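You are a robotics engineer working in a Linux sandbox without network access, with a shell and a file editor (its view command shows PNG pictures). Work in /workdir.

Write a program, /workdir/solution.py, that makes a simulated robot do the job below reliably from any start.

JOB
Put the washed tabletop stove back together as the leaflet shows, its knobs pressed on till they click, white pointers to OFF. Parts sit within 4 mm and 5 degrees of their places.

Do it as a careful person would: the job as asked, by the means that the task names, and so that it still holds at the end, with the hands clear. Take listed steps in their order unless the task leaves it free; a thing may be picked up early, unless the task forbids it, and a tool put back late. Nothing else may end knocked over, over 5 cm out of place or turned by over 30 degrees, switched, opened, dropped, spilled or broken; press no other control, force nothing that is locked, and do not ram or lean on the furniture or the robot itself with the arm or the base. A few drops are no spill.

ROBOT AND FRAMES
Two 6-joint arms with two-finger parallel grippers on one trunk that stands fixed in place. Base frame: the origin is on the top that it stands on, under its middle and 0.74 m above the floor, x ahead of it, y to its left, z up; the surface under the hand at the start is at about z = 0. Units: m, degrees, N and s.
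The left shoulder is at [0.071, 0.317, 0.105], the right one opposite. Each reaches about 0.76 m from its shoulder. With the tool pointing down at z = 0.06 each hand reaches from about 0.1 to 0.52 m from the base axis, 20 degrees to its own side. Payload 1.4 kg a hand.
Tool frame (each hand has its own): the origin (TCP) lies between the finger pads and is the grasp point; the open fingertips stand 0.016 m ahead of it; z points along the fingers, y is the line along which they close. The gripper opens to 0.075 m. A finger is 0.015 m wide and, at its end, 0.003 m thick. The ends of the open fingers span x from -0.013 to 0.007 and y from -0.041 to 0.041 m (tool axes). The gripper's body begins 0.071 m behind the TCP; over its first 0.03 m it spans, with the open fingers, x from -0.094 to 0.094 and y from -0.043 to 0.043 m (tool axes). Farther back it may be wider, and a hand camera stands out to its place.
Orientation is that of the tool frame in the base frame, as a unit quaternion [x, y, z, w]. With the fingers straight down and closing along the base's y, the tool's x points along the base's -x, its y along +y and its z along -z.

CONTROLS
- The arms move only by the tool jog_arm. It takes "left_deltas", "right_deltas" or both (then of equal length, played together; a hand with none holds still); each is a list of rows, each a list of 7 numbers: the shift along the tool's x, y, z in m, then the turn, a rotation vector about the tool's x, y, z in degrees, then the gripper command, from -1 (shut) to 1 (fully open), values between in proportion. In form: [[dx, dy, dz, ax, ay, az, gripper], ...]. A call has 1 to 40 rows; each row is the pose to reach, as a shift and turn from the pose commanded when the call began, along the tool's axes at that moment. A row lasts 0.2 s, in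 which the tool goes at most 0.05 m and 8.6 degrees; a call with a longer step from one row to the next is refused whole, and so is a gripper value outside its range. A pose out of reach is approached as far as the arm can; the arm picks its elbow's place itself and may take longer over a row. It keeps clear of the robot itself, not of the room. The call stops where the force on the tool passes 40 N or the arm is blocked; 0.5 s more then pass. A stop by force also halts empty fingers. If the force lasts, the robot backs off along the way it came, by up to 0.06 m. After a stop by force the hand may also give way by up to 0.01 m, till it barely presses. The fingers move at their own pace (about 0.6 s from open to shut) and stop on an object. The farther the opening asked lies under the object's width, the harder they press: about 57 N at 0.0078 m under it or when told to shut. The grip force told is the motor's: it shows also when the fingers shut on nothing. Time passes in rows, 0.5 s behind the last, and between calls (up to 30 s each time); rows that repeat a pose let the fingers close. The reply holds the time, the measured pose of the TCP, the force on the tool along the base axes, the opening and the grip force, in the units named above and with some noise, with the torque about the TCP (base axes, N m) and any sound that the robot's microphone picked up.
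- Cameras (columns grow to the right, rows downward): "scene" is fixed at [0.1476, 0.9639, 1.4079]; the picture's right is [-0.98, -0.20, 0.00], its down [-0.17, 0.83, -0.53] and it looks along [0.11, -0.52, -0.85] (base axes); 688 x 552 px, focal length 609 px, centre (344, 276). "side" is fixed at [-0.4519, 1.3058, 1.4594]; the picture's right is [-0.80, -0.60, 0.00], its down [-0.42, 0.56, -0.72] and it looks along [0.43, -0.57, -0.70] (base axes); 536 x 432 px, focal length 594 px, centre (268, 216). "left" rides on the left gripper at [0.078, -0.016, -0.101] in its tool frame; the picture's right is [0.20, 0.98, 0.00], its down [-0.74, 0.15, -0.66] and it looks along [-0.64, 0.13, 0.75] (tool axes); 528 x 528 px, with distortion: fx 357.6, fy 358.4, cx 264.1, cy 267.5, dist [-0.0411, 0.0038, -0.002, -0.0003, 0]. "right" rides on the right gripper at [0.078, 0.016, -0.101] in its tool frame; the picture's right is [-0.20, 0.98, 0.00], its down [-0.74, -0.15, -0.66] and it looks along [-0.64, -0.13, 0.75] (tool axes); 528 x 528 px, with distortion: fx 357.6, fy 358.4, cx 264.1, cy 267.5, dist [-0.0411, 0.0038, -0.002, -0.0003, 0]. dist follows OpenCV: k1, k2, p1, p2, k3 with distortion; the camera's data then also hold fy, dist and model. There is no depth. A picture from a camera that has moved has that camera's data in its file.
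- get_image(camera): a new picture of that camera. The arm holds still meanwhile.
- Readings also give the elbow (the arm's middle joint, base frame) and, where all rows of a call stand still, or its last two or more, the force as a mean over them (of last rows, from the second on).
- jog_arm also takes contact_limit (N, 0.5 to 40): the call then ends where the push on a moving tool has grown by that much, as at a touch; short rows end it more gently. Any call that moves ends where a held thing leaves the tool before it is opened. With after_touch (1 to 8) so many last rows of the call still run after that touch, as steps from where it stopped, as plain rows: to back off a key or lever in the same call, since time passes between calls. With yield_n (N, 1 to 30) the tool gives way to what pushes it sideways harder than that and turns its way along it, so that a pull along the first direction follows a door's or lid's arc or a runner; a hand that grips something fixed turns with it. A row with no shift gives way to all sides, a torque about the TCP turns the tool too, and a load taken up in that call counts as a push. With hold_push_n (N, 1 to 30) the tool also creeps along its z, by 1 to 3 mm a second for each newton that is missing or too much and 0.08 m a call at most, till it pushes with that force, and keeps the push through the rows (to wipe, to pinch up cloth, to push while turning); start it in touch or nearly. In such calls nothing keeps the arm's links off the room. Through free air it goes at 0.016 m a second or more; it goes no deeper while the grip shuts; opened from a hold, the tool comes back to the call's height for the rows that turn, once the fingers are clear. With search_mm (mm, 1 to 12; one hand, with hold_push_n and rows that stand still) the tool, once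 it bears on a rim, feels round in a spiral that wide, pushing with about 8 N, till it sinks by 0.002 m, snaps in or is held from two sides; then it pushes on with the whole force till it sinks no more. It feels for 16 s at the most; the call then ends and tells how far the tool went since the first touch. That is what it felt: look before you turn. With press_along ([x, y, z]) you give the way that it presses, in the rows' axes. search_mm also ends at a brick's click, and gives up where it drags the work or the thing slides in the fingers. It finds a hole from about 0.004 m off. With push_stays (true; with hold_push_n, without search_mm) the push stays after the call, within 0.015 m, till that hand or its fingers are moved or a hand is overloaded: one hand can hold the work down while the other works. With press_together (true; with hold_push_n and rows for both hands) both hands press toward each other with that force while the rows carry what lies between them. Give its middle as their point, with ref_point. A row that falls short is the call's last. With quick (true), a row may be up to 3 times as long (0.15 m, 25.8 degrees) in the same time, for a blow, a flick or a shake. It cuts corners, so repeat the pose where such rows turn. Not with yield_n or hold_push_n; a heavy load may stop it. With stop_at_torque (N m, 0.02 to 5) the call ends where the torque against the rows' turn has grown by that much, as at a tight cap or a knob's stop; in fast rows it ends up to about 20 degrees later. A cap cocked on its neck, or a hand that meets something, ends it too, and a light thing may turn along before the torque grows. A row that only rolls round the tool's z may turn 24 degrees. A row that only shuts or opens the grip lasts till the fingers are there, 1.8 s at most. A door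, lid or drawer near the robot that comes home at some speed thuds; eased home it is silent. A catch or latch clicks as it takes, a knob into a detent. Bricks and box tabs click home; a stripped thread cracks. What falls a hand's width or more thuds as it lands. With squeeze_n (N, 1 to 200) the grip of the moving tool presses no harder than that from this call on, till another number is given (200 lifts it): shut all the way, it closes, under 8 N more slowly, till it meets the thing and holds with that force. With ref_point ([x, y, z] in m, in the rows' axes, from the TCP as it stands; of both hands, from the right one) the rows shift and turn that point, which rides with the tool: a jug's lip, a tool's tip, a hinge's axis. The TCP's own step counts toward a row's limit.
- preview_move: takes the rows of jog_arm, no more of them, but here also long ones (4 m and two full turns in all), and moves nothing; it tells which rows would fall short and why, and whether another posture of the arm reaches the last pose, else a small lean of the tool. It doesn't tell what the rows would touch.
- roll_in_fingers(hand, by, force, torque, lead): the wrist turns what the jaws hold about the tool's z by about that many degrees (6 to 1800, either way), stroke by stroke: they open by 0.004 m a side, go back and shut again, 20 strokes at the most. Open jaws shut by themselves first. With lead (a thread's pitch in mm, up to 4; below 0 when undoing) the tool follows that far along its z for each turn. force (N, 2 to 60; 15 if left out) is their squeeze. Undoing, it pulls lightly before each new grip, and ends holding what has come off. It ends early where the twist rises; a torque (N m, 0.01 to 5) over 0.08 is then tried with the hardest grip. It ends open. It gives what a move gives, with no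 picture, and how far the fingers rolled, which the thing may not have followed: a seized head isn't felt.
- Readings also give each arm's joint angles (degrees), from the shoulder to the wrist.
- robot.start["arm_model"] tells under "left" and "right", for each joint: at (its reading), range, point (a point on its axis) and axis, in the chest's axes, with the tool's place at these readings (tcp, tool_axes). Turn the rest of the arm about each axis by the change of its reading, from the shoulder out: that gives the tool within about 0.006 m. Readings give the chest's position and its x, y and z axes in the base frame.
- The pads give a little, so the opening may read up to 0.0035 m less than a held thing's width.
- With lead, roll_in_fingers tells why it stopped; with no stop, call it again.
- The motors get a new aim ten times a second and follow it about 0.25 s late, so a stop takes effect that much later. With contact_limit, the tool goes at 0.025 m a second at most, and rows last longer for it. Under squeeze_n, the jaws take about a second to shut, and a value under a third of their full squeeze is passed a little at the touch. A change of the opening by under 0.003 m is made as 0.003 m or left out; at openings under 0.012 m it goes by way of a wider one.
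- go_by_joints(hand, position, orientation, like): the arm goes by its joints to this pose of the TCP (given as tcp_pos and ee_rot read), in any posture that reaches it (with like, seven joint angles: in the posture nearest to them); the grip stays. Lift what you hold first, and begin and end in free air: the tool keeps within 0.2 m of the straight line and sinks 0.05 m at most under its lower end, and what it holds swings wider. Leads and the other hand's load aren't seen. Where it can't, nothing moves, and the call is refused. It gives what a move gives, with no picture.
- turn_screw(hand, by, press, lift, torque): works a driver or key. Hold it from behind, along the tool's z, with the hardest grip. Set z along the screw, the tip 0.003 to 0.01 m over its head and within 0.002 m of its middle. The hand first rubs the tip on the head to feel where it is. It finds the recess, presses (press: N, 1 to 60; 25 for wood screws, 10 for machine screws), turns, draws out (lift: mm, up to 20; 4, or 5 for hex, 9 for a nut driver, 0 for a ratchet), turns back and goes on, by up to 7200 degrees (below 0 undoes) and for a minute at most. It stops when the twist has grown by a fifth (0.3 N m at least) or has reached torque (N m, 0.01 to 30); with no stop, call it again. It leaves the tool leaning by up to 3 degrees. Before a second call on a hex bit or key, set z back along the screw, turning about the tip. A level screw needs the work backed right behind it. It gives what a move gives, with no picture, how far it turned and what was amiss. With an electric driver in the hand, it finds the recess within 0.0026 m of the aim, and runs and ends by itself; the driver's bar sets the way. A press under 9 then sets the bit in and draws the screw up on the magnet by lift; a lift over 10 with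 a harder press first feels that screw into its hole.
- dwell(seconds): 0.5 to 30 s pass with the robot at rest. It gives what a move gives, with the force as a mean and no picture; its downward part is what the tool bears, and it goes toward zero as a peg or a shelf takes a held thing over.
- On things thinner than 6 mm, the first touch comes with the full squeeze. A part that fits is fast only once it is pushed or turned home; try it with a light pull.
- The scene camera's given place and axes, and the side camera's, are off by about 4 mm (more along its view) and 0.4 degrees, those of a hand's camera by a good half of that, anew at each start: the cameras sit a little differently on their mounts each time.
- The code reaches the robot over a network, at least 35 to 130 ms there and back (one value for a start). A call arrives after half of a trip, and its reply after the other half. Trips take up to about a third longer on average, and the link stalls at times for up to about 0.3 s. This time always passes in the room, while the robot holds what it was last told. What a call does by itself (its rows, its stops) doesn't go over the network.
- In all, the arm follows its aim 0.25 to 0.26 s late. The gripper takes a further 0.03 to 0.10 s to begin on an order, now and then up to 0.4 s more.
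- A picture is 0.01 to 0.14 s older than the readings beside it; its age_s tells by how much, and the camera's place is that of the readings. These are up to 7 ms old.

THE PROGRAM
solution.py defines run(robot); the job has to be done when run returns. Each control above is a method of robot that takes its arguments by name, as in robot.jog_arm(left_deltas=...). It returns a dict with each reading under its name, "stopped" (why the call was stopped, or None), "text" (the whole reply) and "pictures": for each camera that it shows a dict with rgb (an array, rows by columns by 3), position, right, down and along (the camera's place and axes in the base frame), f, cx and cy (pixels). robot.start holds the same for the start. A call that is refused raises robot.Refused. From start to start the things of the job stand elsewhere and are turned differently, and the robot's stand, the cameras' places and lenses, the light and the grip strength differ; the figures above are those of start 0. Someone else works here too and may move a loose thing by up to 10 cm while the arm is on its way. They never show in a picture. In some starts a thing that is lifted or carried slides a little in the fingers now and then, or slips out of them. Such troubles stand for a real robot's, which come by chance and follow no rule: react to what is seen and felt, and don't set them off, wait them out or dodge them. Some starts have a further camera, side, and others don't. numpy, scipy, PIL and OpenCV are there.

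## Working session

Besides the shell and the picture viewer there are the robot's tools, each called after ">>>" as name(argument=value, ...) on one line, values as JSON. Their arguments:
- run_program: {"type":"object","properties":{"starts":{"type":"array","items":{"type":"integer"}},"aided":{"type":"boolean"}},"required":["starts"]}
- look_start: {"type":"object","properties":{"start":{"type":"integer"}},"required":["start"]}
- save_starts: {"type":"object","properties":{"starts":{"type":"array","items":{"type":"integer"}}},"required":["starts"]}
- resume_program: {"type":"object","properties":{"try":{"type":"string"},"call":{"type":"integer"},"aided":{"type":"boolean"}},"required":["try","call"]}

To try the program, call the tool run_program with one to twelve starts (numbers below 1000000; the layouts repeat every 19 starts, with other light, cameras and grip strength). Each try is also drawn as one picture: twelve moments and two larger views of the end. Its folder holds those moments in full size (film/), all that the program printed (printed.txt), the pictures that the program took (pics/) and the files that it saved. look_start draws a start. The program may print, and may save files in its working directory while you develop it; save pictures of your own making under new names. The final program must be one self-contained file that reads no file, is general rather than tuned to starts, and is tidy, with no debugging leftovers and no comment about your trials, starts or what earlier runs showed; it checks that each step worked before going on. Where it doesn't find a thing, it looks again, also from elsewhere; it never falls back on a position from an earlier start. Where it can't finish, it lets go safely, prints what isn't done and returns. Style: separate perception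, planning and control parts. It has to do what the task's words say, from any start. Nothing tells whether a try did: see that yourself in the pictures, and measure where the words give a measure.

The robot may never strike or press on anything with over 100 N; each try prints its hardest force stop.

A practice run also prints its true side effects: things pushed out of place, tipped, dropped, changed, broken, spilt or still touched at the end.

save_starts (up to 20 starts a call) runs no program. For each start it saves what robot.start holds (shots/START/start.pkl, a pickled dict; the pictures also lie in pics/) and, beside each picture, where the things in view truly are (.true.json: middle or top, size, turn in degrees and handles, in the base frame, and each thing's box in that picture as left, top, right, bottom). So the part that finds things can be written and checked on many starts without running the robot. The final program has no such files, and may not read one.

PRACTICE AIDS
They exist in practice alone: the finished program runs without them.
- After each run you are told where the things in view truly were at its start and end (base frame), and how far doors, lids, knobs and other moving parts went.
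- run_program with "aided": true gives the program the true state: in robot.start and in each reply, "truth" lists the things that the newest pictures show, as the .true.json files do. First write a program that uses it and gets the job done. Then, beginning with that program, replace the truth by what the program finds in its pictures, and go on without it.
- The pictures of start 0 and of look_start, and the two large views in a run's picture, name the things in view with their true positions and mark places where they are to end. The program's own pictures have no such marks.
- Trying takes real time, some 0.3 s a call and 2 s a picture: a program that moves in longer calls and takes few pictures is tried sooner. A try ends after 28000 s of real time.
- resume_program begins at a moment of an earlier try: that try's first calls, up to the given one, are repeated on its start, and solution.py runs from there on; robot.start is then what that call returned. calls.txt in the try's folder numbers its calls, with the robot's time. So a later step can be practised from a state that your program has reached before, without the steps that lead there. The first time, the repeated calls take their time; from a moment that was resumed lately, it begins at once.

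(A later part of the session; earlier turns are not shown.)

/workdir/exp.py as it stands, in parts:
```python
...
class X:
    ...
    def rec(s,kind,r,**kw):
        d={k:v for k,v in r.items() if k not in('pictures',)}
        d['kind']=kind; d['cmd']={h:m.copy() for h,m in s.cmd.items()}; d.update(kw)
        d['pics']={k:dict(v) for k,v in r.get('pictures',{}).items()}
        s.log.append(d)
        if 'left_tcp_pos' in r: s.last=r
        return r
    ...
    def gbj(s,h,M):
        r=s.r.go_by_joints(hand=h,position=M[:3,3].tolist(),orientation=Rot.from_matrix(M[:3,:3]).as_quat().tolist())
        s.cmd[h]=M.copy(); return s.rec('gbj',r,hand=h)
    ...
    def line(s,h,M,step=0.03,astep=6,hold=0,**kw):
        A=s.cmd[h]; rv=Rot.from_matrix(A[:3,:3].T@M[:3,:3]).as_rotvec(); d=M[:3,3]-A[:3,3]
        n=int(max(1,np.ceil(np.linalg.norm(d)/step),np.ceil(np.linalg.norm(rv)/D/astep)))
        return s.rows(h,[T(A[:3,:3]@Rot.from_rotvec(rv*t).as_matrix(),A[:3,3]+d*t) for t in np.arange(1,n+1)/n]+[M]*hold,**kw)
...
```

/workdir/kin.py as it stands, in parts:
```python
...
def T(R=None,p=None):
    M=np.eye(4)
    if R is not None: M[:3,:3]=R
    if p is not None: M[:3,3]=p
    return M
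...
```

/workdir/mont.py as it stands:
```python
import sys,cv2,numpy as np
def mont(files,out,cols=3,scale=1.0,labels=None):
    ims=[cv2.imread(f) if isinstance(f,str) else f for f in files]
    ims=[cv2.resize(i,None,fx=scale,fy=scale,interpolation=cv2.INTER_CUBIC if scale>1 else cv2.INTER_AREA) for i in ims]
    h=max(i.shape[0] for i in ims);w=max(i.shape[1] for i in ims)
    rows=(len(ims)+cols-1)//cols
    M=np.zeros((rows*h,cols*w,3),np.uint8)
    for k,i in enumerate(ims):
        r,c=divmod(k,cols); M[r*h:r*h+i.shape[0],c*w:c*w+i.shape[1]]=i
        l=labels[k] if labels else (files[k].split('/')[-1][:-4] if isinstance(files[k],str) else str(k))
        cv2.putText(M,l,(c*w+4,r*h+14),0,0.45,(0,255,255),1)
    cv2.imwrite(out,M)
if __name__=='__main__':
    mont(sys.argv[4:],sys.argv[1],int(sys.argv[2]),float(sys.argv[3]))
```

>>> run_program(starts=[0,19,11], aided=true)

```text
start 0: the program ran to its end; ended at 137 s after 93 calls; force stops 0; side effects: none; picture: runs/004_start0/film.png
truly, at the start (base frame, m): green tabletop stove middle [0.32, 0.1, 0.04], turned -90.0 degrees; drip bowl middle [0.554, -0.3, 0.017], turned -91.0 degrees; large flame ring middle [0.47, 0.488, 0.019], turned -89.0 degrees; large flame cover middle [0.341, -0.281, 0.017], turned -92.0 degrees; pot support middle [0.342, 0.61, 0.033], turned -89.0 degrees; drip bowl middle [0.439, -0.482, 0.017], turned 80.0 degrees; small flame ring middle [0.559, 0.394, 0.019], turned 81.0 degrees; small flame cover middle [0.316, -0.391, 0.017], turned 162.0 degrees; pot support middle [0.346, 0.45, 0.033], turned -89.0 degrees; drip bowl middle [0.203, -0.478, 0.017], turned 87.0 degrees; medium flame ring middle [0.488, 0.378, 0.019], turned 156.0 degrees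; medium flame cover middle [0.257, -0.288, 0.017], turned 9.0 degrees; pot support middle [0.536, 0.667, 0.031], turned -87.0 degrees; wind guard middle [0.388, -0.198, 0.048], turned -2.0 degrees; red stove knob middle [0.22, 0.461, 0.023], turned 124.0 degrees; red stove knob middle [0.147, 0.467, 0.013], turned -36.0 degrees
truly, at the end (base frame, m): green tabletop stove middle [0.32, 0.1, 0.04], turned -90.0 degrees; drip bowl middle [0.554, -0.3, 0.017], turned -91.0 degrees; large flame ring middle [0.47, 0.488, 0.019], turned -89.0 degrees; large flame cover middle [0.341, -0.281, 0.017], turned -92.0 degrees; pot support middle [0.342, 0.61, 0.033], turned -89.0 degrees; drip bowl middle [0.439, -0.482, 0.017], turned 80.0 degrees; small flame ring middle [0.559, 0.394, 0.019], turned 81.0 degrees; small flame cover middle [0.316, -0.391, 0.017], turned 162.0 degrees; pot support middle [0.346, 0.45, 0.033], turned -89.0 degrees; drip bowl middle [0.203, -0.478, 0.017], turned 87.0 degrees; medium flame ring middle [0.488, 0.378, 0.019], turned 156.0 degrees; medium flame cover middle [0.257, -0.288, 0.017], turned 9.0 degrees; pot support middle [0.536, 0.667, 0.031], turned -87.0 degrees; wind guard middle [0.388, -0.198, 0.048], turned -2.0 degrees; red stove knob middle [0.22, 0.461, 0.023], turned 124.0 degrees; red stove knob middle [0.147, 0.467, 0.013], turned -36.0 degrees
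/workdir/runs/004_start0 2
131.80492329597473

start 19: the program ran to its end; ended at 132 s after 93 calls; force stops 0; side effects: none; picture: runs/004_start19/film.png
truly, at the start (base frame, m): green tabletop stove middle [0.32, 0.1, 0.04], turned -90.0 degrees; drip bowl middle [0.554, -0.3, 0.017], turned -91.0 degrees; large flame ring middle [0.47, 0.488, 0.019], turned -89.0 degrees; large flame cover middle [0.341, -0.281, 0.017], turned -92.0 degrees; pot support middle [0.342, 0.61, 0.033], turned -89.0 degrees; drip bowl middle [0.439, -0.482, 0.017], turned 80.0 degrees; small flame ring middle [0.559, 0.394, 0.019], turned 81.0 degrees; small flame cover middle [0.316, -0.391, 0.017], turned 162.0 degrees; pot support middle [0.346, 0.45, 0.033], turned -89.0 degrees; drip bowl middle [0.203, -0.478, 0.017], turned 87.0 degrees; medium flame ring middle [0.488, 0.378, 0.019], turned 156.0 degrees; medium flame cover middle [0.257, -0.288, 0.017], turned 9.0 degrees; pot support middle [0.536, 0.667, 0.031], turned -87.0 degrees; wind guard middle [0.388, -0.198, 0.048], turned -2.0 degrees; red stove knob middle [0.22, 0.461, 0.023], turned 124.0 degrees; red stove knob middle [0.147, 0.467, 0.013], turned -36.0 degrees
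truly, at the end (base frame, m): green tabletop stove middle [0.32, 0.1, 0.04], turned -90.0 degrees; drip bowl middle [0.554, -0.3, 0.017], turned -91.0 degrees; large flame ring middle [0.47, 0.488, 0.019], turned -89.0 degrees; large flame cover middle [0.341, -0.281, 0.017], turned -92.0 degrees; pot support middle [0.342, 0.61, 0.033], turned -89.0 degrees; drip bowl middle [0.439, -0.482, 0.017], turned 80.0 degrees; small flame ring middle [0.559, 0.394, 0.019], turned 81.0 degrees; small flame cover middle [0.316, -0.391, 0.017], turned 162.0 degrees; pot support middle [0.346, 0.45, 0.033], turned -89.0 degrees; drip bowl middle [0.203, -0.478, 0.017], turned 87.0 degrees; medium flame ring middle [0.488, 0.378, 0.019], turned 156.0 degrees; medium flame cover middle [0.257, -0.288, 0.017], turned 9.0 degrees; pot support middle [0.536, 0.667, 0.031], turned -87.0 degrees; wind guard middle [0.388, -0.198, 0.048], turned -2.0 degrees; red stove knob middle [0.22, 0.461, 0.023], turned 124.0 degrees; red stove knob middle [0.147, 0.467, 0.013], turned -36.0 degrees
/workdir/runs/004_start19 2
128.4704773426056

start 11: the program ran to its end; ended at 134 s after 93 calls; force stops 0; side effects: none; picture: runs/004_start11/film.png
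truly, at the start (base frame, m): green tabletop stove middle [0.323, 0.098, 0.04], turned -88.0 degrees; drip bowl middle [0.551, -0.293, 0.017], turned 137.0 degrees; large flame ring middle [0.465, 0.475, 0.019], turned -90.0 degrees; large flame cover middle [0.382, -0.296, 0.017], turned -86.0 degrees; pot support middle [0.34, 0.6, 0.033], turned -90.0 degrees; drip bowl middle [0.523, -0.484, 0.017], turned -114.0 degrees; small flame ring middle [0.553, 0.419, 0.019], turned -87.0 degrees; small flame cover middle [0.358, -0.381, 0.017], turned -2.0 degrees; pot support middle [0.34, 0.44, 0.033], turned -90.0 degrees; drip bowl middle [0.292, -0.506, 0.016], turned -106.0 degrees; medium flame ring middle [0.465, 0.398, 0.019], turned -90.0 degrees; medium flame cover middle [0.257, -0.33, 0.017], turned 72.0 degrees; pot support middle [0.49, 0.6, 0.033], turned -90.0 degrees; wind guard middle [0.38, -0.179, 0.048], turned 2.0 degrees; red stove knob middle [0.208, 0.632, 0.023], turned -35.0 degrees; red stove knob middle [0.204, 0.512, 0.023], turned 58.0 degrees
truly, at the end (base frame, m): green tabletop stove middle [0.323, 0.098, 0.04], turned -88.0 degrees; drip bowl middle [0.551, -0.293, 0.017], turned 137.0 degrees; large flame ring middle [0.465, 0.475, 0.019], turned -90.0 degrees; large flame cover middle [0.382, -0.296, 0.017], turned -86.0 degrees; pot support middle [0.34, 0.6, 0.033], turned -90.0 degrees; drip bowl middle [0.523, -0.484, 0.017], turned -114.0 degrees; small flame ring middle [0.553, 0.419, 0.019], turned -87.0 degrees; small flame cover middle [0.358, -0.381, 0.017], turned -2.0 degrees; pot support middle [0.34, 0.44, 0.033], turned -90.0 degrees; drip bowl middle [0.292, -0.506, 0.016], turned -106.0 degrees; medium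 flame ring middle [0.465, 0.398, 0.019], turned -90.0 degrees; medium flame cover middle [0.257, -0.33, 0.017], turned 72.0 degrees; pot support middle [0.49, 0.6, 0.033], turned -90.0 degrees; wind guard middle [0.38, -0.179, 0.048], turned 2.0 degrees; red stove knob middle [0.208, 0.632, 0.023], turned -35.0 degrees; red stove knob middle [0.204, 0.512, 0.023], turned 58.0 degrees
/workdir/runs/004_start11 2
128.09681820869446
```

```bash
cd /workdir; ls runs runs/*start19
```

```text
runs:
002_start1
003_start0
004_start0
004_start11
004_start19

runs/004_start19:
calls.txt
film
film.png
log.pkl
pics
printed.txt
solution.py
```

```bash
cd /workdir; P=runs/004_start11/pics; python3 mont.py v/a.png 5 0.75 $(ls $P/*_left.png | sed -n 2,11p) $(ls $P/*_right.png | sed -n 2,11p); df -h . | tail -1; du -sh runs/004_start11
```

```text
/dev/vda        252G  1.7G   80G   3% /
61M	runs/004_start11
```

View /workdir/v/a.png

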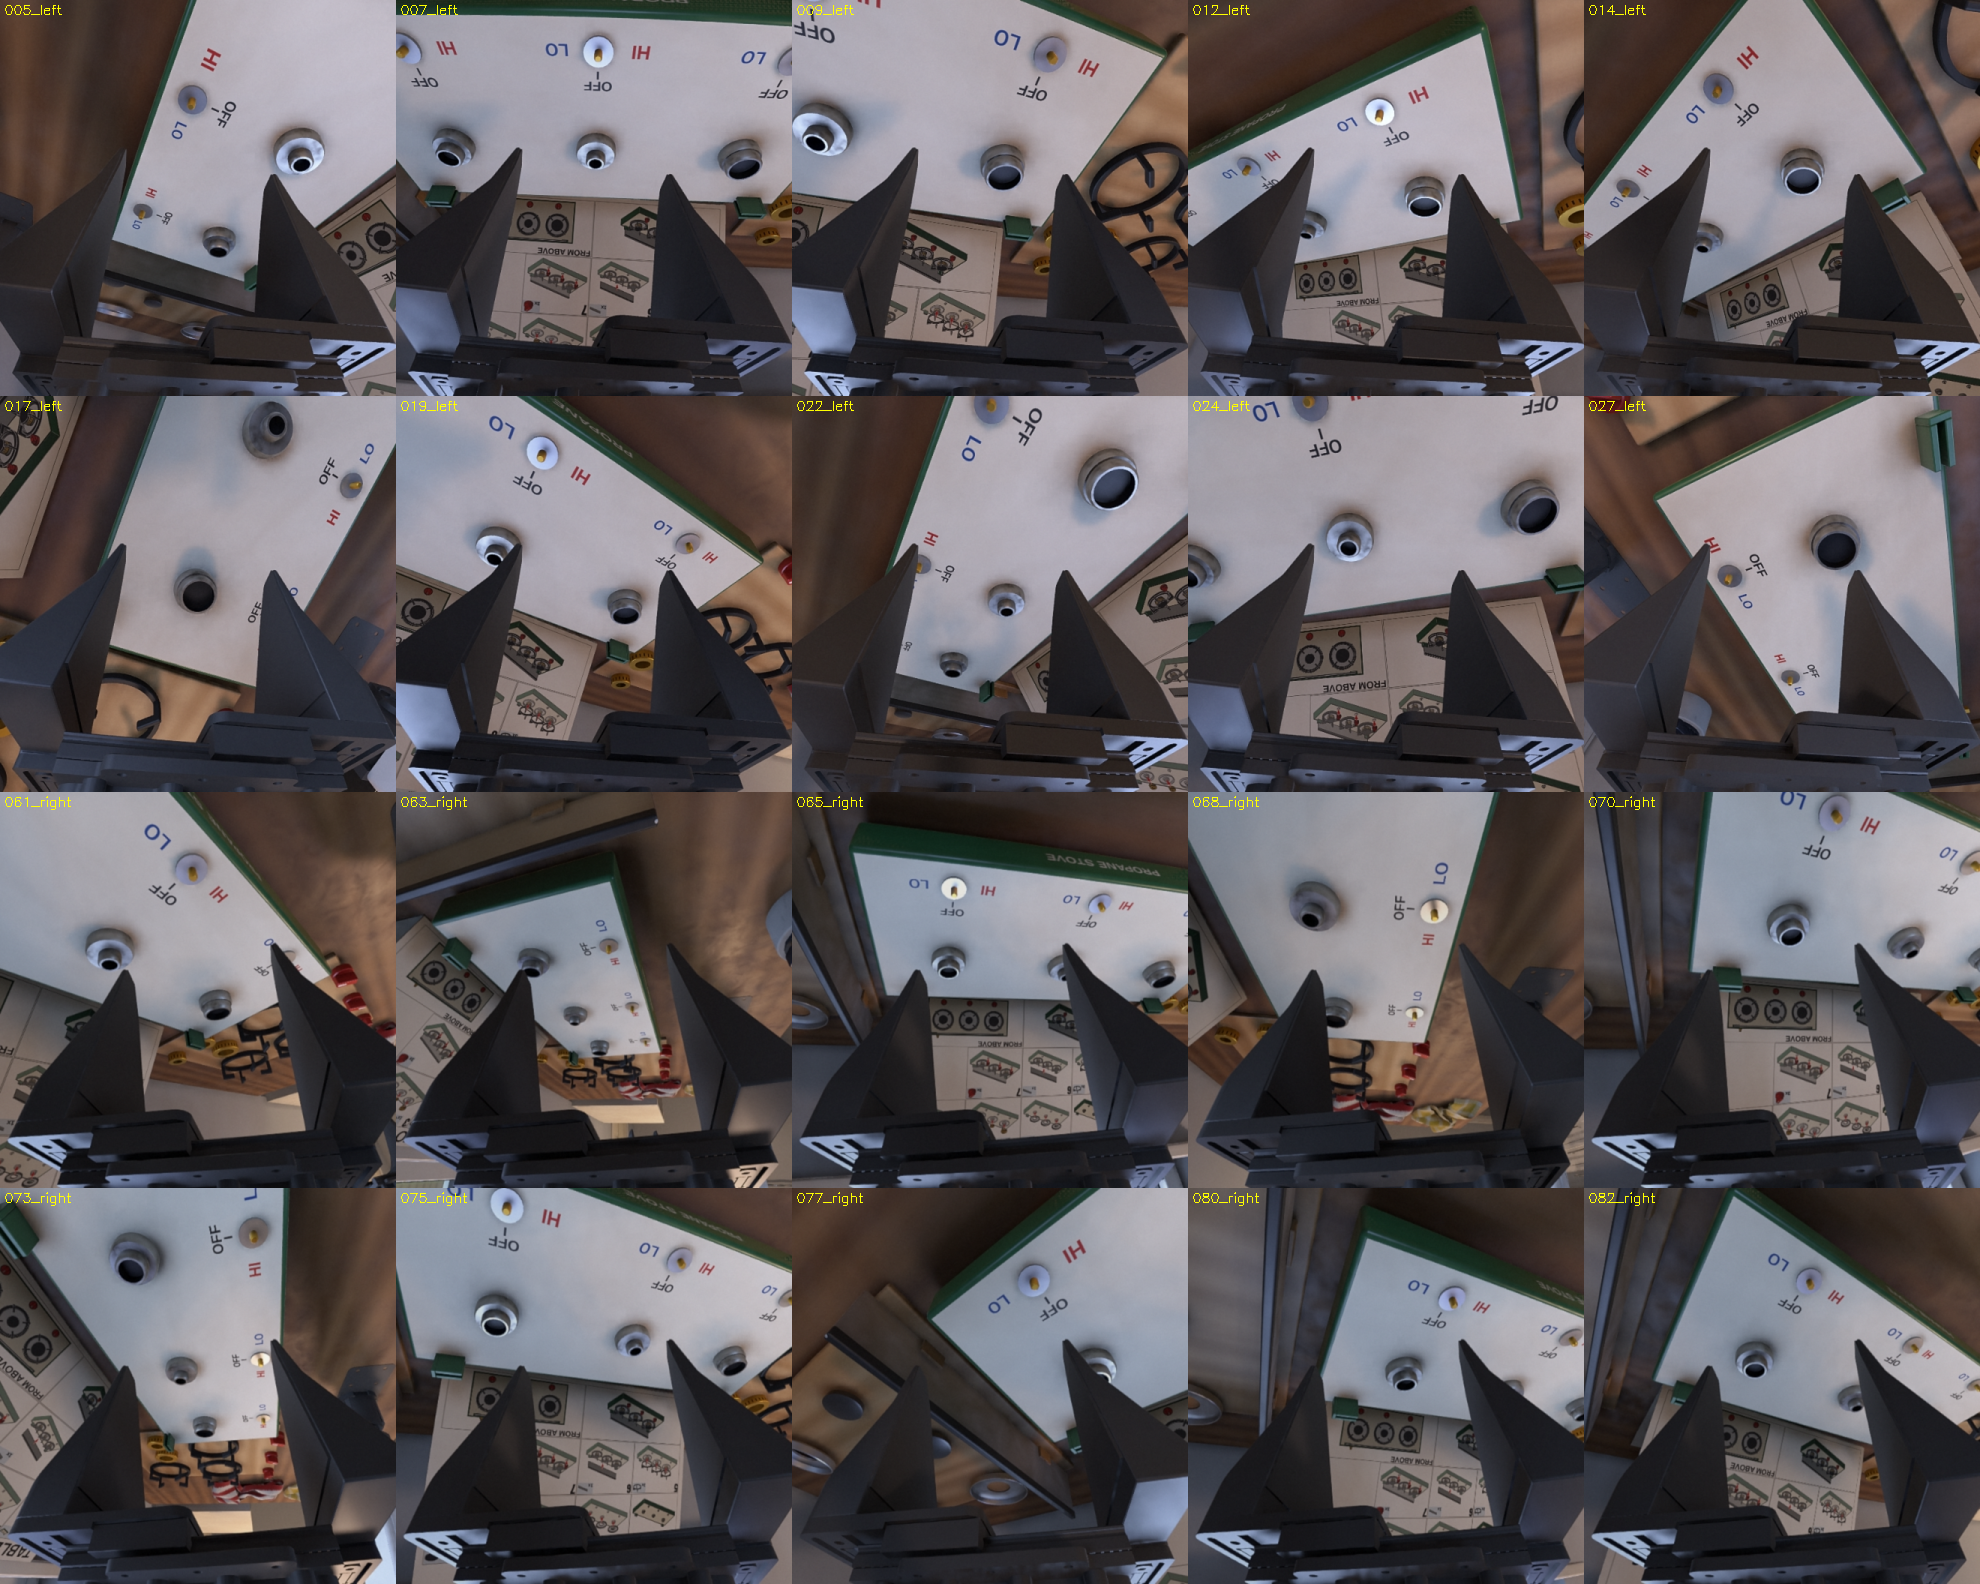

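```bash
cd /workdir; cat > vis.py <<'E'
import numpy as np, cv2, pickle
from kin import *
from mont import mont
class Cam:
    def __init__(s,d):
        s.rgb=d['rgb']; R=np.array([d['right'],d['down'],d['along']],float).T; u,_,vt=np.linalg.svd(R)
        s.T=T(u@vt,d['position']); s.f=np.array([d['f'],d.get('fy',d['f'])]); s.c=np.array([d['cx'],d['cy']],float); s.k=np.array(d.get('dist',np.zeros(5)),float)
    def pc(s,X):
        z=np.maximum(X[...,2],1e-3); x=np.clip(X[...,0]/z,-2,2); y=np.clip(X[...,1]/z,-2,2); r=x*x+y*y; k=s.k
        g=1+r*(k[0]+r*(k[1]+r*k[4]))
        return np.stack([x*g+2*k[2]*x*y+k[3]*(r+2*x*x),y*g+k[2]*(r+2*y*y)+2*k[3]*x*y],-1)*s.f+s.c
    def proj(s,P,Tc=None):
        Tc=s.T if Tc is None else Tc
        return s.pc((np.asarray(P)-Tc[:3,3])@Tc[:3,:3])
    def rays(s,uv):
        K=np.array([[s.f[0],0,s.c[0]],[0,s.f[1],s.c[1]],[0,0,1]])
        n=cv2.undistortPoints(np.asarray(uv,float).reshape(-1,1,2),K,s.k).reshape(-1,2)
        return np.c_[n,np.ones(len(n))]
    def onz(s,uv,z,Tc=None):
        Tc=s.T if Tc is None else Tc
        d=s.rays(uv)@Tc[:3,:3].T; return Tc[:3,3]+d*((z-Tc[2,3])/d[:,2:3])
    def rect(s,x0,x1,y0,y1,z,res,Tc=None):
        ys,xs=np.meshgrid(np.arange(y1,y0,-res),np.arange(x1,x0,-res))
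        uv=s.proj(np.stack([xs,ys,0*xs+z],-1),Tc).astype('f4')
        return cv2.remap(s.rgb,uv[...,0],uv[...,1],cv2.INTER_CUBIC)
def bgr(a): return np.ascontiguousarray(a[...,::-1])
def load(run):
    L=pickle.load(open(f'/workdir/runs/{run}/log.pkl','rb')); return L
def pics(run,cam=None):
    out=[]; last=None
    for d in load(run):
        if 'left_tcp_pos' in d: last=d
        if d['kind']=='pic' and (cam is None or d['cam']==cam):
            c=Cam(d['pics'][d['cam']]); c.h=d['cam']; c.last=last; c.d=d; out.append(c)
    return out
def grid(im,x0,x1,y0,y1,res,step=0.01,lab=2):
    im=im.copy()
    for x in np.arange(np.ceil(x0/step),x1/step):
        r=int(round((x1-x*step)/res)); cv2.line(im,(0,r),(10,r),(0,255,255),1)
        if x%lab==0: cv2.putText(im,f'{x*step*1000:.0f}',(12,r+4),0,0.4,(0,255,255),1)
    for y in np.arange(np.ceil(y0/step),y1/step):
        r=int(round((y1-y*step)/res)); cv2.line(im,(r,im.shape[0]),(r,im.shape[0]-10),(0,255,255),1)
        if y%lab==0: cv2.putText(im,f'{y*step*1000:.0f}',(r-12,im.shape[0]-14),0,0.4,(0,255,255),1)
    return im
E
python3 -c "
from vis import *
P=pics('004_start0')
ims=[grid(bgr(P[i].rect(0.19,0.45,-0.15,0.35,0.05,0.0005)),0.19,0.45,-0.15,0.35,0.0005) for i in (1,2,7,24,27,32)]
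mont(ims,'v/a.png',2)
L=load('004_start0'); print(L[5].keys(),L[4].keys()); print([ (d['kind'],d['text'][-100:]) for d in L[3:6]])
"
```

```text
dict_keys(['stopped', 'text', 'clock', 'left_tcp_pos', 'left_ee_rot', 'left_ft_force', 'left_wrist_torque', 'left_gripper_width', 'left_grip_force', 'left_joint angles', 'left_elbow', 'right_tcp_pos', 'right_ee_rot', 'right_ft_force', 'right_wrist_torque', 'right_gripper_width', 'right_grip_force', 'right_joint angles', 'right_elbow', "left joints allow a turn about the tool's z of", 'chest position', 'chest axes', 'truth', 'kind', 'cmd', 'hand', 'kw', 'pics']) dict_keys(['stopped', 'text', 'taken', 'truth', 'kind', 'cmd', 'cam', 'pics'])
[('jog', 'position: [-0.0001, -0.0002, 0.1051]\nchest axes: [[1.0, 0.0, 0.0], [0.0, 1.0, 0.0], [0.0, 0.0, 1.0]]'), ('pic', 'taken'), ('jog', 'position: [-0.0001, -0.0002, 0.1051]\nchest axes: [[1.0, 0.0, 0.0], [0.0, 1.0, 0.0], [0.0, 0.0, 1.0]]')]
```

View /workdir/v/a.png

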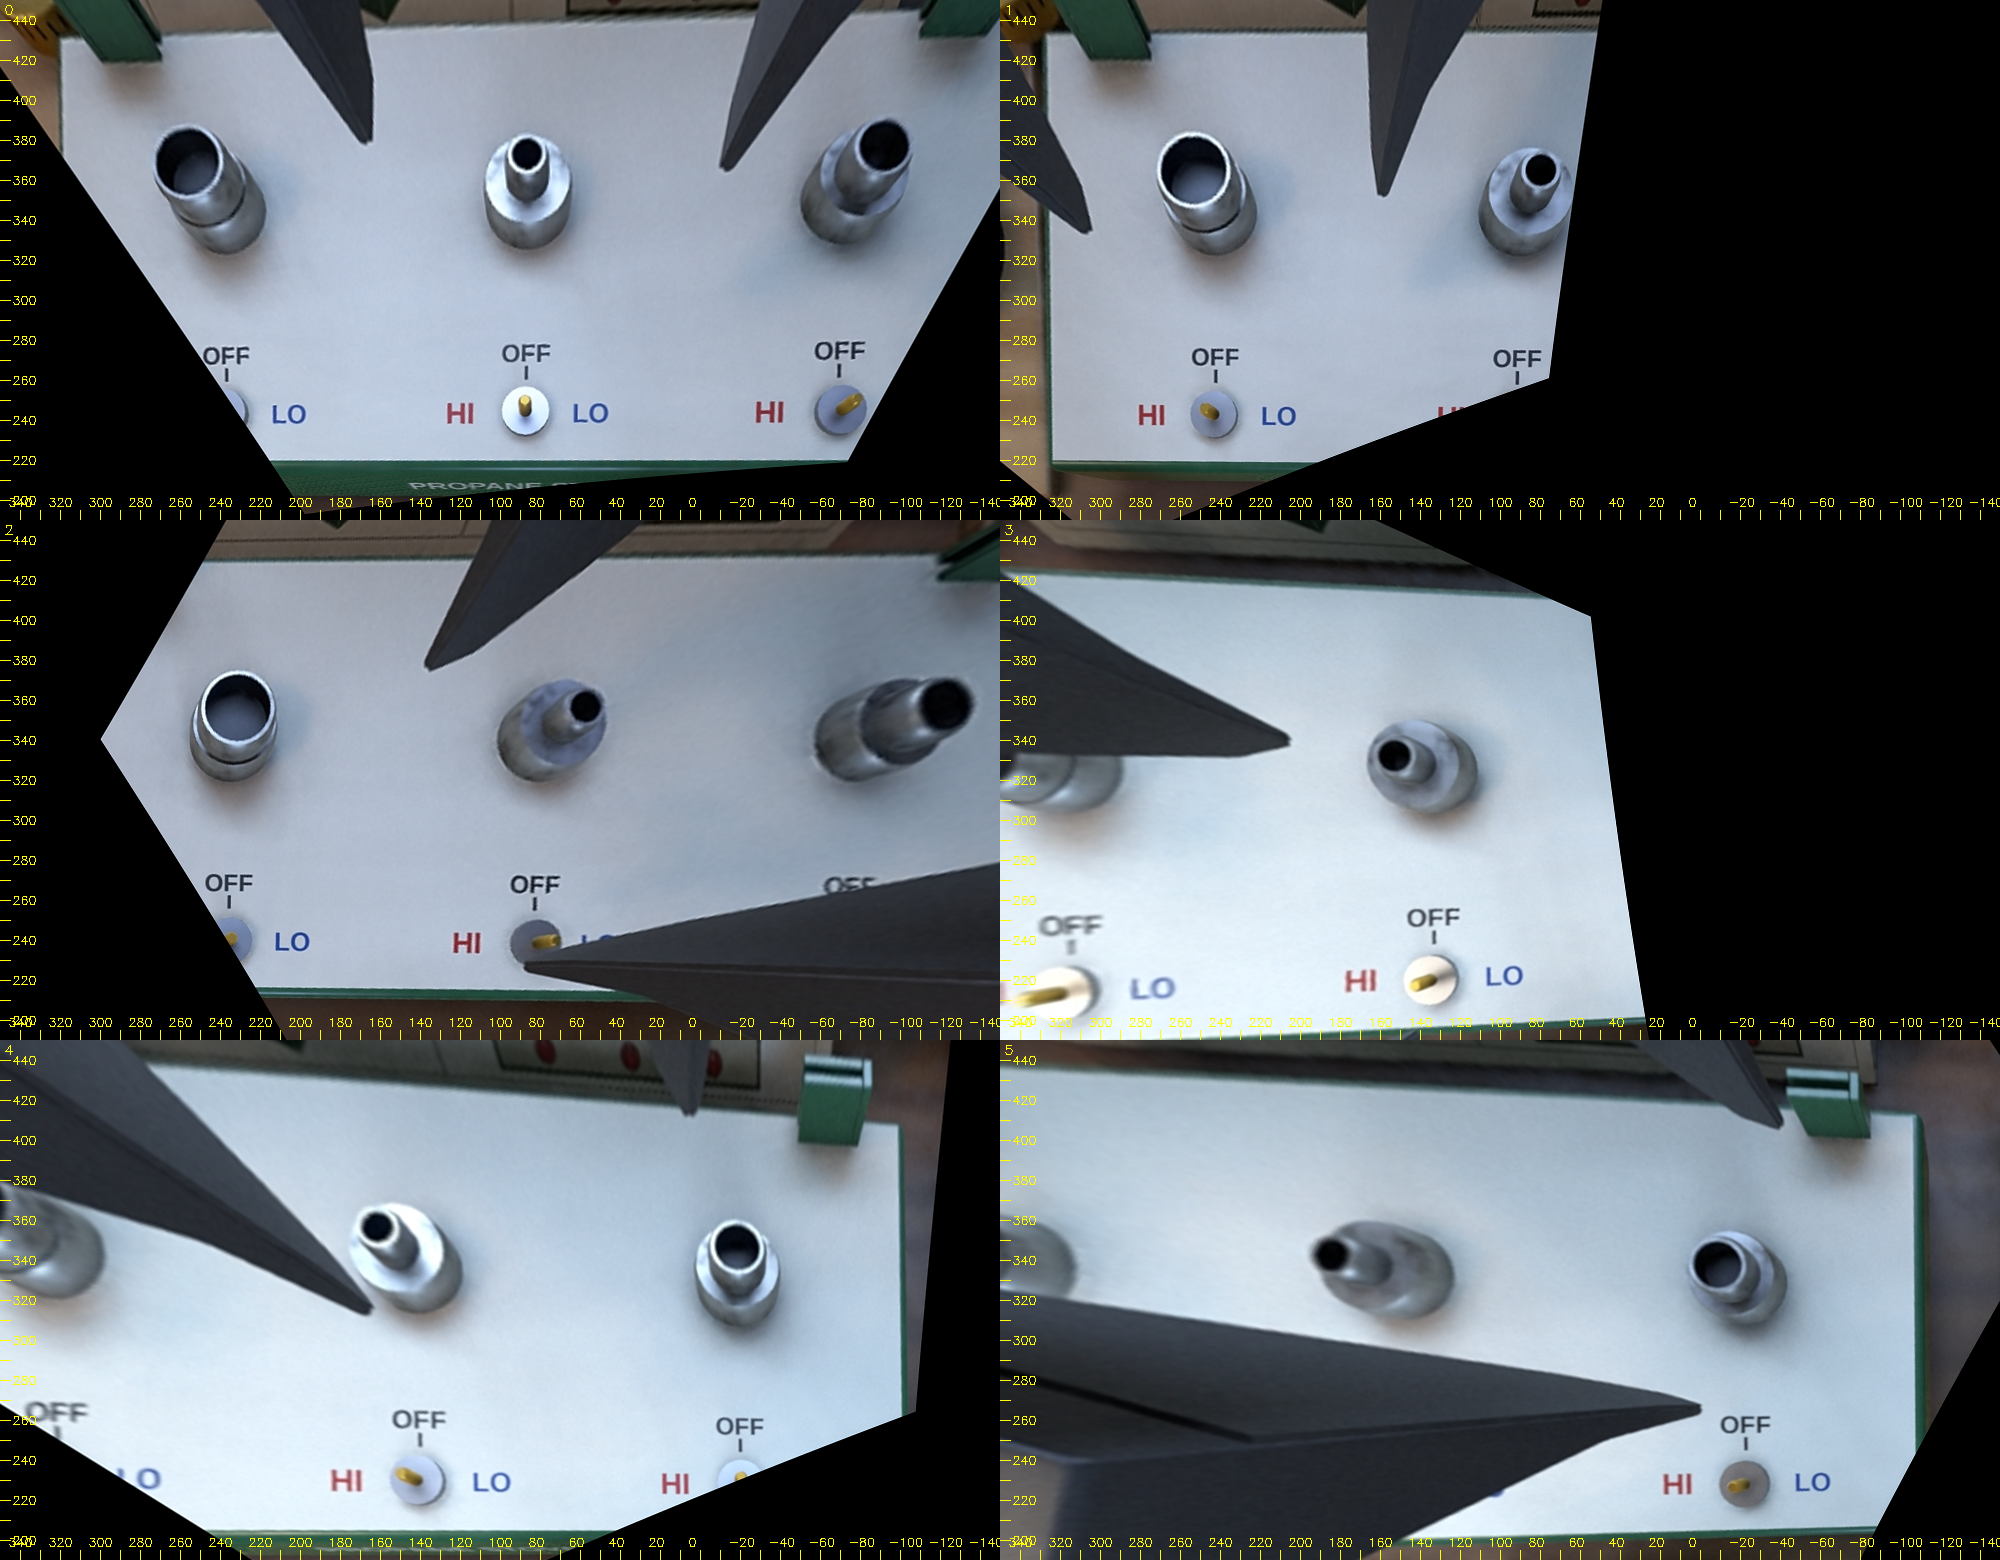

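```bash
cd /workdir; cat > cal1.py <<'E'
from vis import *
from scipy.optimize import least_squares
import sys
np.set_printoptions(precision=2,suppress=True,linewidth=160)
def se3(v): return T(Rot.from_rotvec(v[3:]).as_matrix(),v[:3])
# stove frame: x to the back, y left, z up from the top plate
G=dict(xf=-0.105,xb=0.105,yh=0.225,xs=-0.08,hi=0.032,lo=-0.032,xo=-0.052,pitch=0.15,xh=-0.08,xl=-0.08)
def words(G):
    W=[]
    for k in (-1,0,1):
        y=k*G['pitch']; W+=[('r',[G['xh'],y+G['hi'],0]),('b',[G['xl'],y+G['lo'],0]),('k',[G['xo'],y,0])]
    return W
def blobs(c):
    im=c.rgb.astype('f4')+4; L=np.log(im); bg=np.log(cv2.morphologyEx(cv2.GaussianBlur(im,(0,0),1),cv2.MORPH_CLOSE,np.ones((13,13))))
    d=(bg-L); dark=d.mean(2); white=(bg.max(2)-bg.min(2)<0.35)&(bg.mean(2)>np.log(75))
    m=((dark>0.16)&white).astype('u1'); n,lab=cv2.connectedComponents(cv2.dilate(m,np.ones((5,5)))); out=[]
    for i in range(1,n):
        ys,xs=np.nonzero((lab==i)&(m>0))
        if len(xs)<12: continue
        w=dark[ys,xs]; col=d[ys,xs].mean(0); col/=col.mean()
        kind='r' if col[0]<0.6 else 'b' if col[2]<0.72 else 'k'
        out.append((kind,np.array([xs@w,ys@w])/w.sum(),len(xs)))
    return out
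def plate(G,n=40):
    t=np.linspace(0.03,0.97,n); P=[];N=[];I=[]
    for i,(a,b,nn) in enumerate([((G['xf'],-G['yh']),(G['xf'],G['yh']),(-1,0)),((G['xb'],-.16),(G['xb'],.16),(1,0)),((G['xf'],G['yh']),(G['xb'],G['yh']),(0,1)),((G['xf'],-G['yh']),(G['xb'],-G['yh']),(0,-1))]):
        P.append(np.c_[np.outer(1-t,a)+np.outer(t,b),0*t]); N.append(np.tile([*nn,0.],(n,1)))
    return np.vstack(P),np.vstack(N)
def edges(c,Tc,G,Rg):
    P,N=plate(G); tg=np.cross(N,[0,0,1.]); uv=c.proj(P,Tc); t2=c.proj(P+tg*1e-3,Tc)-uv; n2=np.c_[t2[:,1],-t2[:,0]]; n2/=np.linalg.norm(n2,axis=1)[:,None]+1e-9
    n2*=np.sign(((c.proj(P+N*1e-3,Tc)-uv)*n2).sum(1))[:,None]
    s=np.arange(-Rg-4,Rg+4.01,0.5); U=(uv[:,None]+n2[:,None]*s[None,:,None]).astype('f4')
    pr=cv2.remap(c.rgb.astype('f4'),U[...,0],U[...,1],cv2.INTER_CUBIC); r=pr[...,0]
    g=r[:,6:-10]-r[:,10:-6]; ins=pr[:,2:-14]+3; out=pr[:,11:-5]+3
    green=np.log(out[...,1]/out[...,0])-np.log(ins[...,1]/ins[...,0]); wh=np.log(ins.max(2)/ins.min(2))<0.35
    sc=g*(green>0.12)*wh; k=sc.argmax(1); i=np.arange(len(k)); kk=np.clip(k,1,g.shape[1]-2)
    a,b,d=g[i,kk-1],g[i,kk],g[i,kk+1]; off=s[8:-8][kk]+0.5*np.clip(0.5*(a-d)/(a-2*b+d-1e-6),-1,1)
    z=((P-Tc[:3,3])@Tc[:3,2])
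    good=(sc[i,k]>25)&(uv>6).all(1)&(uv<522).all(1)&(z>0.03)
    return i[good],(uv+n2*off[:,None])[good],n2[good]
def resid(c,Tc,G,ob):
    W=np.array([w[1] for w in words(G)]); P,_=plate(G); wi,wu,ei,eu,en=ob
    return np.r_[(c.proj(W[wi],Tc)-wu).ravel()*2 if len(wi) else [],((c.proj(P[ei],Tc)-eu)*en).sum(1)]
def track(c,S,G):
    T0=np.linalg.inv(S)@c.T; B=blobs(c); W=words(G)
    xy=[c.onz([b[1]],0,T0)[0,:2] for b in B]; best=(0,np.zeros(2))
    for b,p in zip(B,xy):
        for k,w in W:
            d=np.array(w[:2])-p
            if k==b[0] and k!='k' and np.linalg.norm(d)<0.065:
                sc=sum(np.exp(-np.sum((q+d-w2[:2])**2)/0.012**2) for b2,q in zip(B,xy) for k2,w2 in W if k2==b2[0])
                if sc>best[0]: best=(sc,d)
    if best[0]<1.5: return None
    v0=np.r_[T0[:3,:3].T@[*best[1],0],0,0,0]; v=v0.copy()
    for Rg,tol in ((14,14),(10,10),(5,5),(3,2.5),(2,1.5)):
        Tc=T0@se3(v); wi=[];wu=[]
        for i,(k,w) in enumerate(W):
            u=c.proj(w,Tc); cand=[b for b in B if b[0]==k and k!='k' and np.linalg.norm(b[1]-u)<tol]
            if cand: wi.append(i); wu.append(cand[0][1])
        ob=(np.array(wi,int),np.array(wu).reshape(-1,2),*edges(c,Tc,G,Rg))
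        v=least_squares(lambda v:np.r_[resid(c,T0@se3(v),G,ob),v[:3]/0.03,v[3:]/0.15],v,loss='cauchy',f_scale=Rg/4,x_scale=[.001]*3+[.005]*3).x
    c.ob=ob; c.Tc=T0@se3(v); return c.Tc
if __name__=='__main__':
    runs={'004_start0':(0.32,0.1,0),'004_start19':(0.32,0.1,0),'004_start11':(0.323,0.098,2)}
    C=[]
    for r,(x,y,a) in runs.items():
        for c in pics(r):
            if c.h!='scene': c.S=T(rz(a*D),[x,y,0.05]); c.run=r; C.append(c)
    for it in range(3):
        U=[c for c in C if track(c,c.S,G) is not None and len(c.ob[0])>=2 and len(c.ob[2])>25]
        keys=['xb','yh','hi','lo','xh','xl']
        H=np.zeros((6,6)); g=np.zeros(6); rms=[]
        for c in U:
            def f(v):
                G2=dict(G); 
                for k,d in zip(keys,v[6:]): G2[k]+=d
                return resid(c,c.Tc@se3(v[:6]),G2,c.ob)
            r=f(np.zeros(12)); J=np.array([(f(e*1e-6)-r)/1e-6 for e in np.eye(12)]).T; w=1/(1+(r/0.7)**2)
            A=J.T@(J*w[:,None])+np.diag([1e3]*3+[40]*3+[0]*6); b=J.T@(w*r); Ai=np.linalg.inv(A[:6,:6])
            H+=A[6:,6:]-A[6:,:6]@Ai@A[:6,6:]; g+=b[6:]-A[6:,:6]@Ai@b[:6]; rms.append(np.median(abs(r))); c.H=A[:6,:6]
        d=-np.linalg.solve(H,g)
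        for k,x in zip(keys,d): G[k]+=x
        print(len(U),np.median(rms),{k:round(v*1000,2) for k,v in G.items()})
    pickle.dump((G,[dict(run=c.run,h=c.h,S=c.S,T=c.T,Tc=c.Tc,H=c.H,last=c.last,n=(len(c.ob[0]),len(c.ob[2])),i=C.index(c)) for c in U]),open('cal1.pkl','wb'))
    for c in U[:44]:
        E=c.S@c.Tc; print(c.h,len(c.ob[0]),len(c.ob[2]),(E[:3,3]-c.T[:3,3])*1000,Rot.from_matrix(E[:3,:3]@c.T[:3,:3].T).as_rotvec()/D,np.sqrt(np.diag(np.linalg.inv(c.H)))[:3]*300)
E
time python3 cal1.py
```

```text
5 0.16175763659640596 {'xf': -105.0, 'xb': np.float64(105.72), 'yh': np.float64(219.4), 'xs': -80.0, 'hi': np.float64(26.27), 'lo': np.float64(-37.78), 'xo': -52.0, 'pitch': 150.0, 'xh': np.float64(-80.0), 'xl': np.float64(-80.0)}
15 0.2480043926063923 {'xf': -105.0, 'xb': np.float64(107.05), 'yh': np.float64(222.56), 'xs': -80.0, 'hi': np.float64(29.39), 'lo': np.float64(-34.87), 'xo': -52.0, 'pitch': 150.0, 'xh': np.float64(-79.93), 'xl': np.float64(-80.03)}
4 0.28604193096999075 {'xf': -105.0, 'xb': np.float64(103.38), 'yh': np.float64(11.93), 'xs': -80.0, 'hi': np.float64(29.64), 'lo': np.float64(-34.6), 'xo': -52.0, 'pitch': 150.0, 'xh': np.float64(-79.92), 'xl': np.float64(-79.97)}
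right 2 45 [ 10.79 -14.79  11.62] [-5.38  1.07 -1.46] [1.21 1.11 0.54]
right 2 33 [36.48 -7.17 34.57] [-8.39  8.28 -1.42] [0.73 1.35 0.47]
right 2 26 [-8.78 -9.   13.87] [-7.22 -3.14 -1.84] [2.73 5.72 1.12]
left 3 26 [-32.36   8.95 -36.67] [  0.14 -11.98  -1.9 ] [0.59 0.98 0.95]/workdir/cal1.py:35: RuntimeWarning: invalid value encountered in log
  green=np.log(out[...,1]/out[...,0])-np.log(ins[...,1]/ins[...,0]); wh=np.log(ins.max(2)/ins.min(2))<0.35

real	1m12.893s
user	1m10.205s
sys	0m2.137s
```

```bash
cd /workdir; python3 - <<'E'
from cal1 import *
ims=[]
for c in pics('004_start0')[:12]:
    S=T(None,[0.32,0.1,0.05]); im=bgr(c.rgb)
    for k,u,n in blobs(c): cv2.circle(im,tuple(np.round(u).astype(int)),3,{'r':(0,0,255),'b':(255,0,0),'k':(0,255,0)}[k],-1)
    if track(c,S,G) is not None:
        for u in c.proj(plate(G)[0],c.Tc): cv2.circle(im,tuple(np.round(u).astype(int)),1,(0,255,255),-1)
        for u in c.ob[3]: cv2.circle(im,tuple(np.round(u).astype(int)),2,(255,0,255),-1)
    ims.append(im)
mont(ims,'v/a.png',4,0.8)
E
```

```text
/workdir/cal1.py:35: RuntimeWarning: invalid value encountered in log
  green=np.log(out[...,1]/out[...,0])-np.log(ins[...,1]/ins[...,0]); wh=np.log(ins.max(2)/ins.min(2))<0.35
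```

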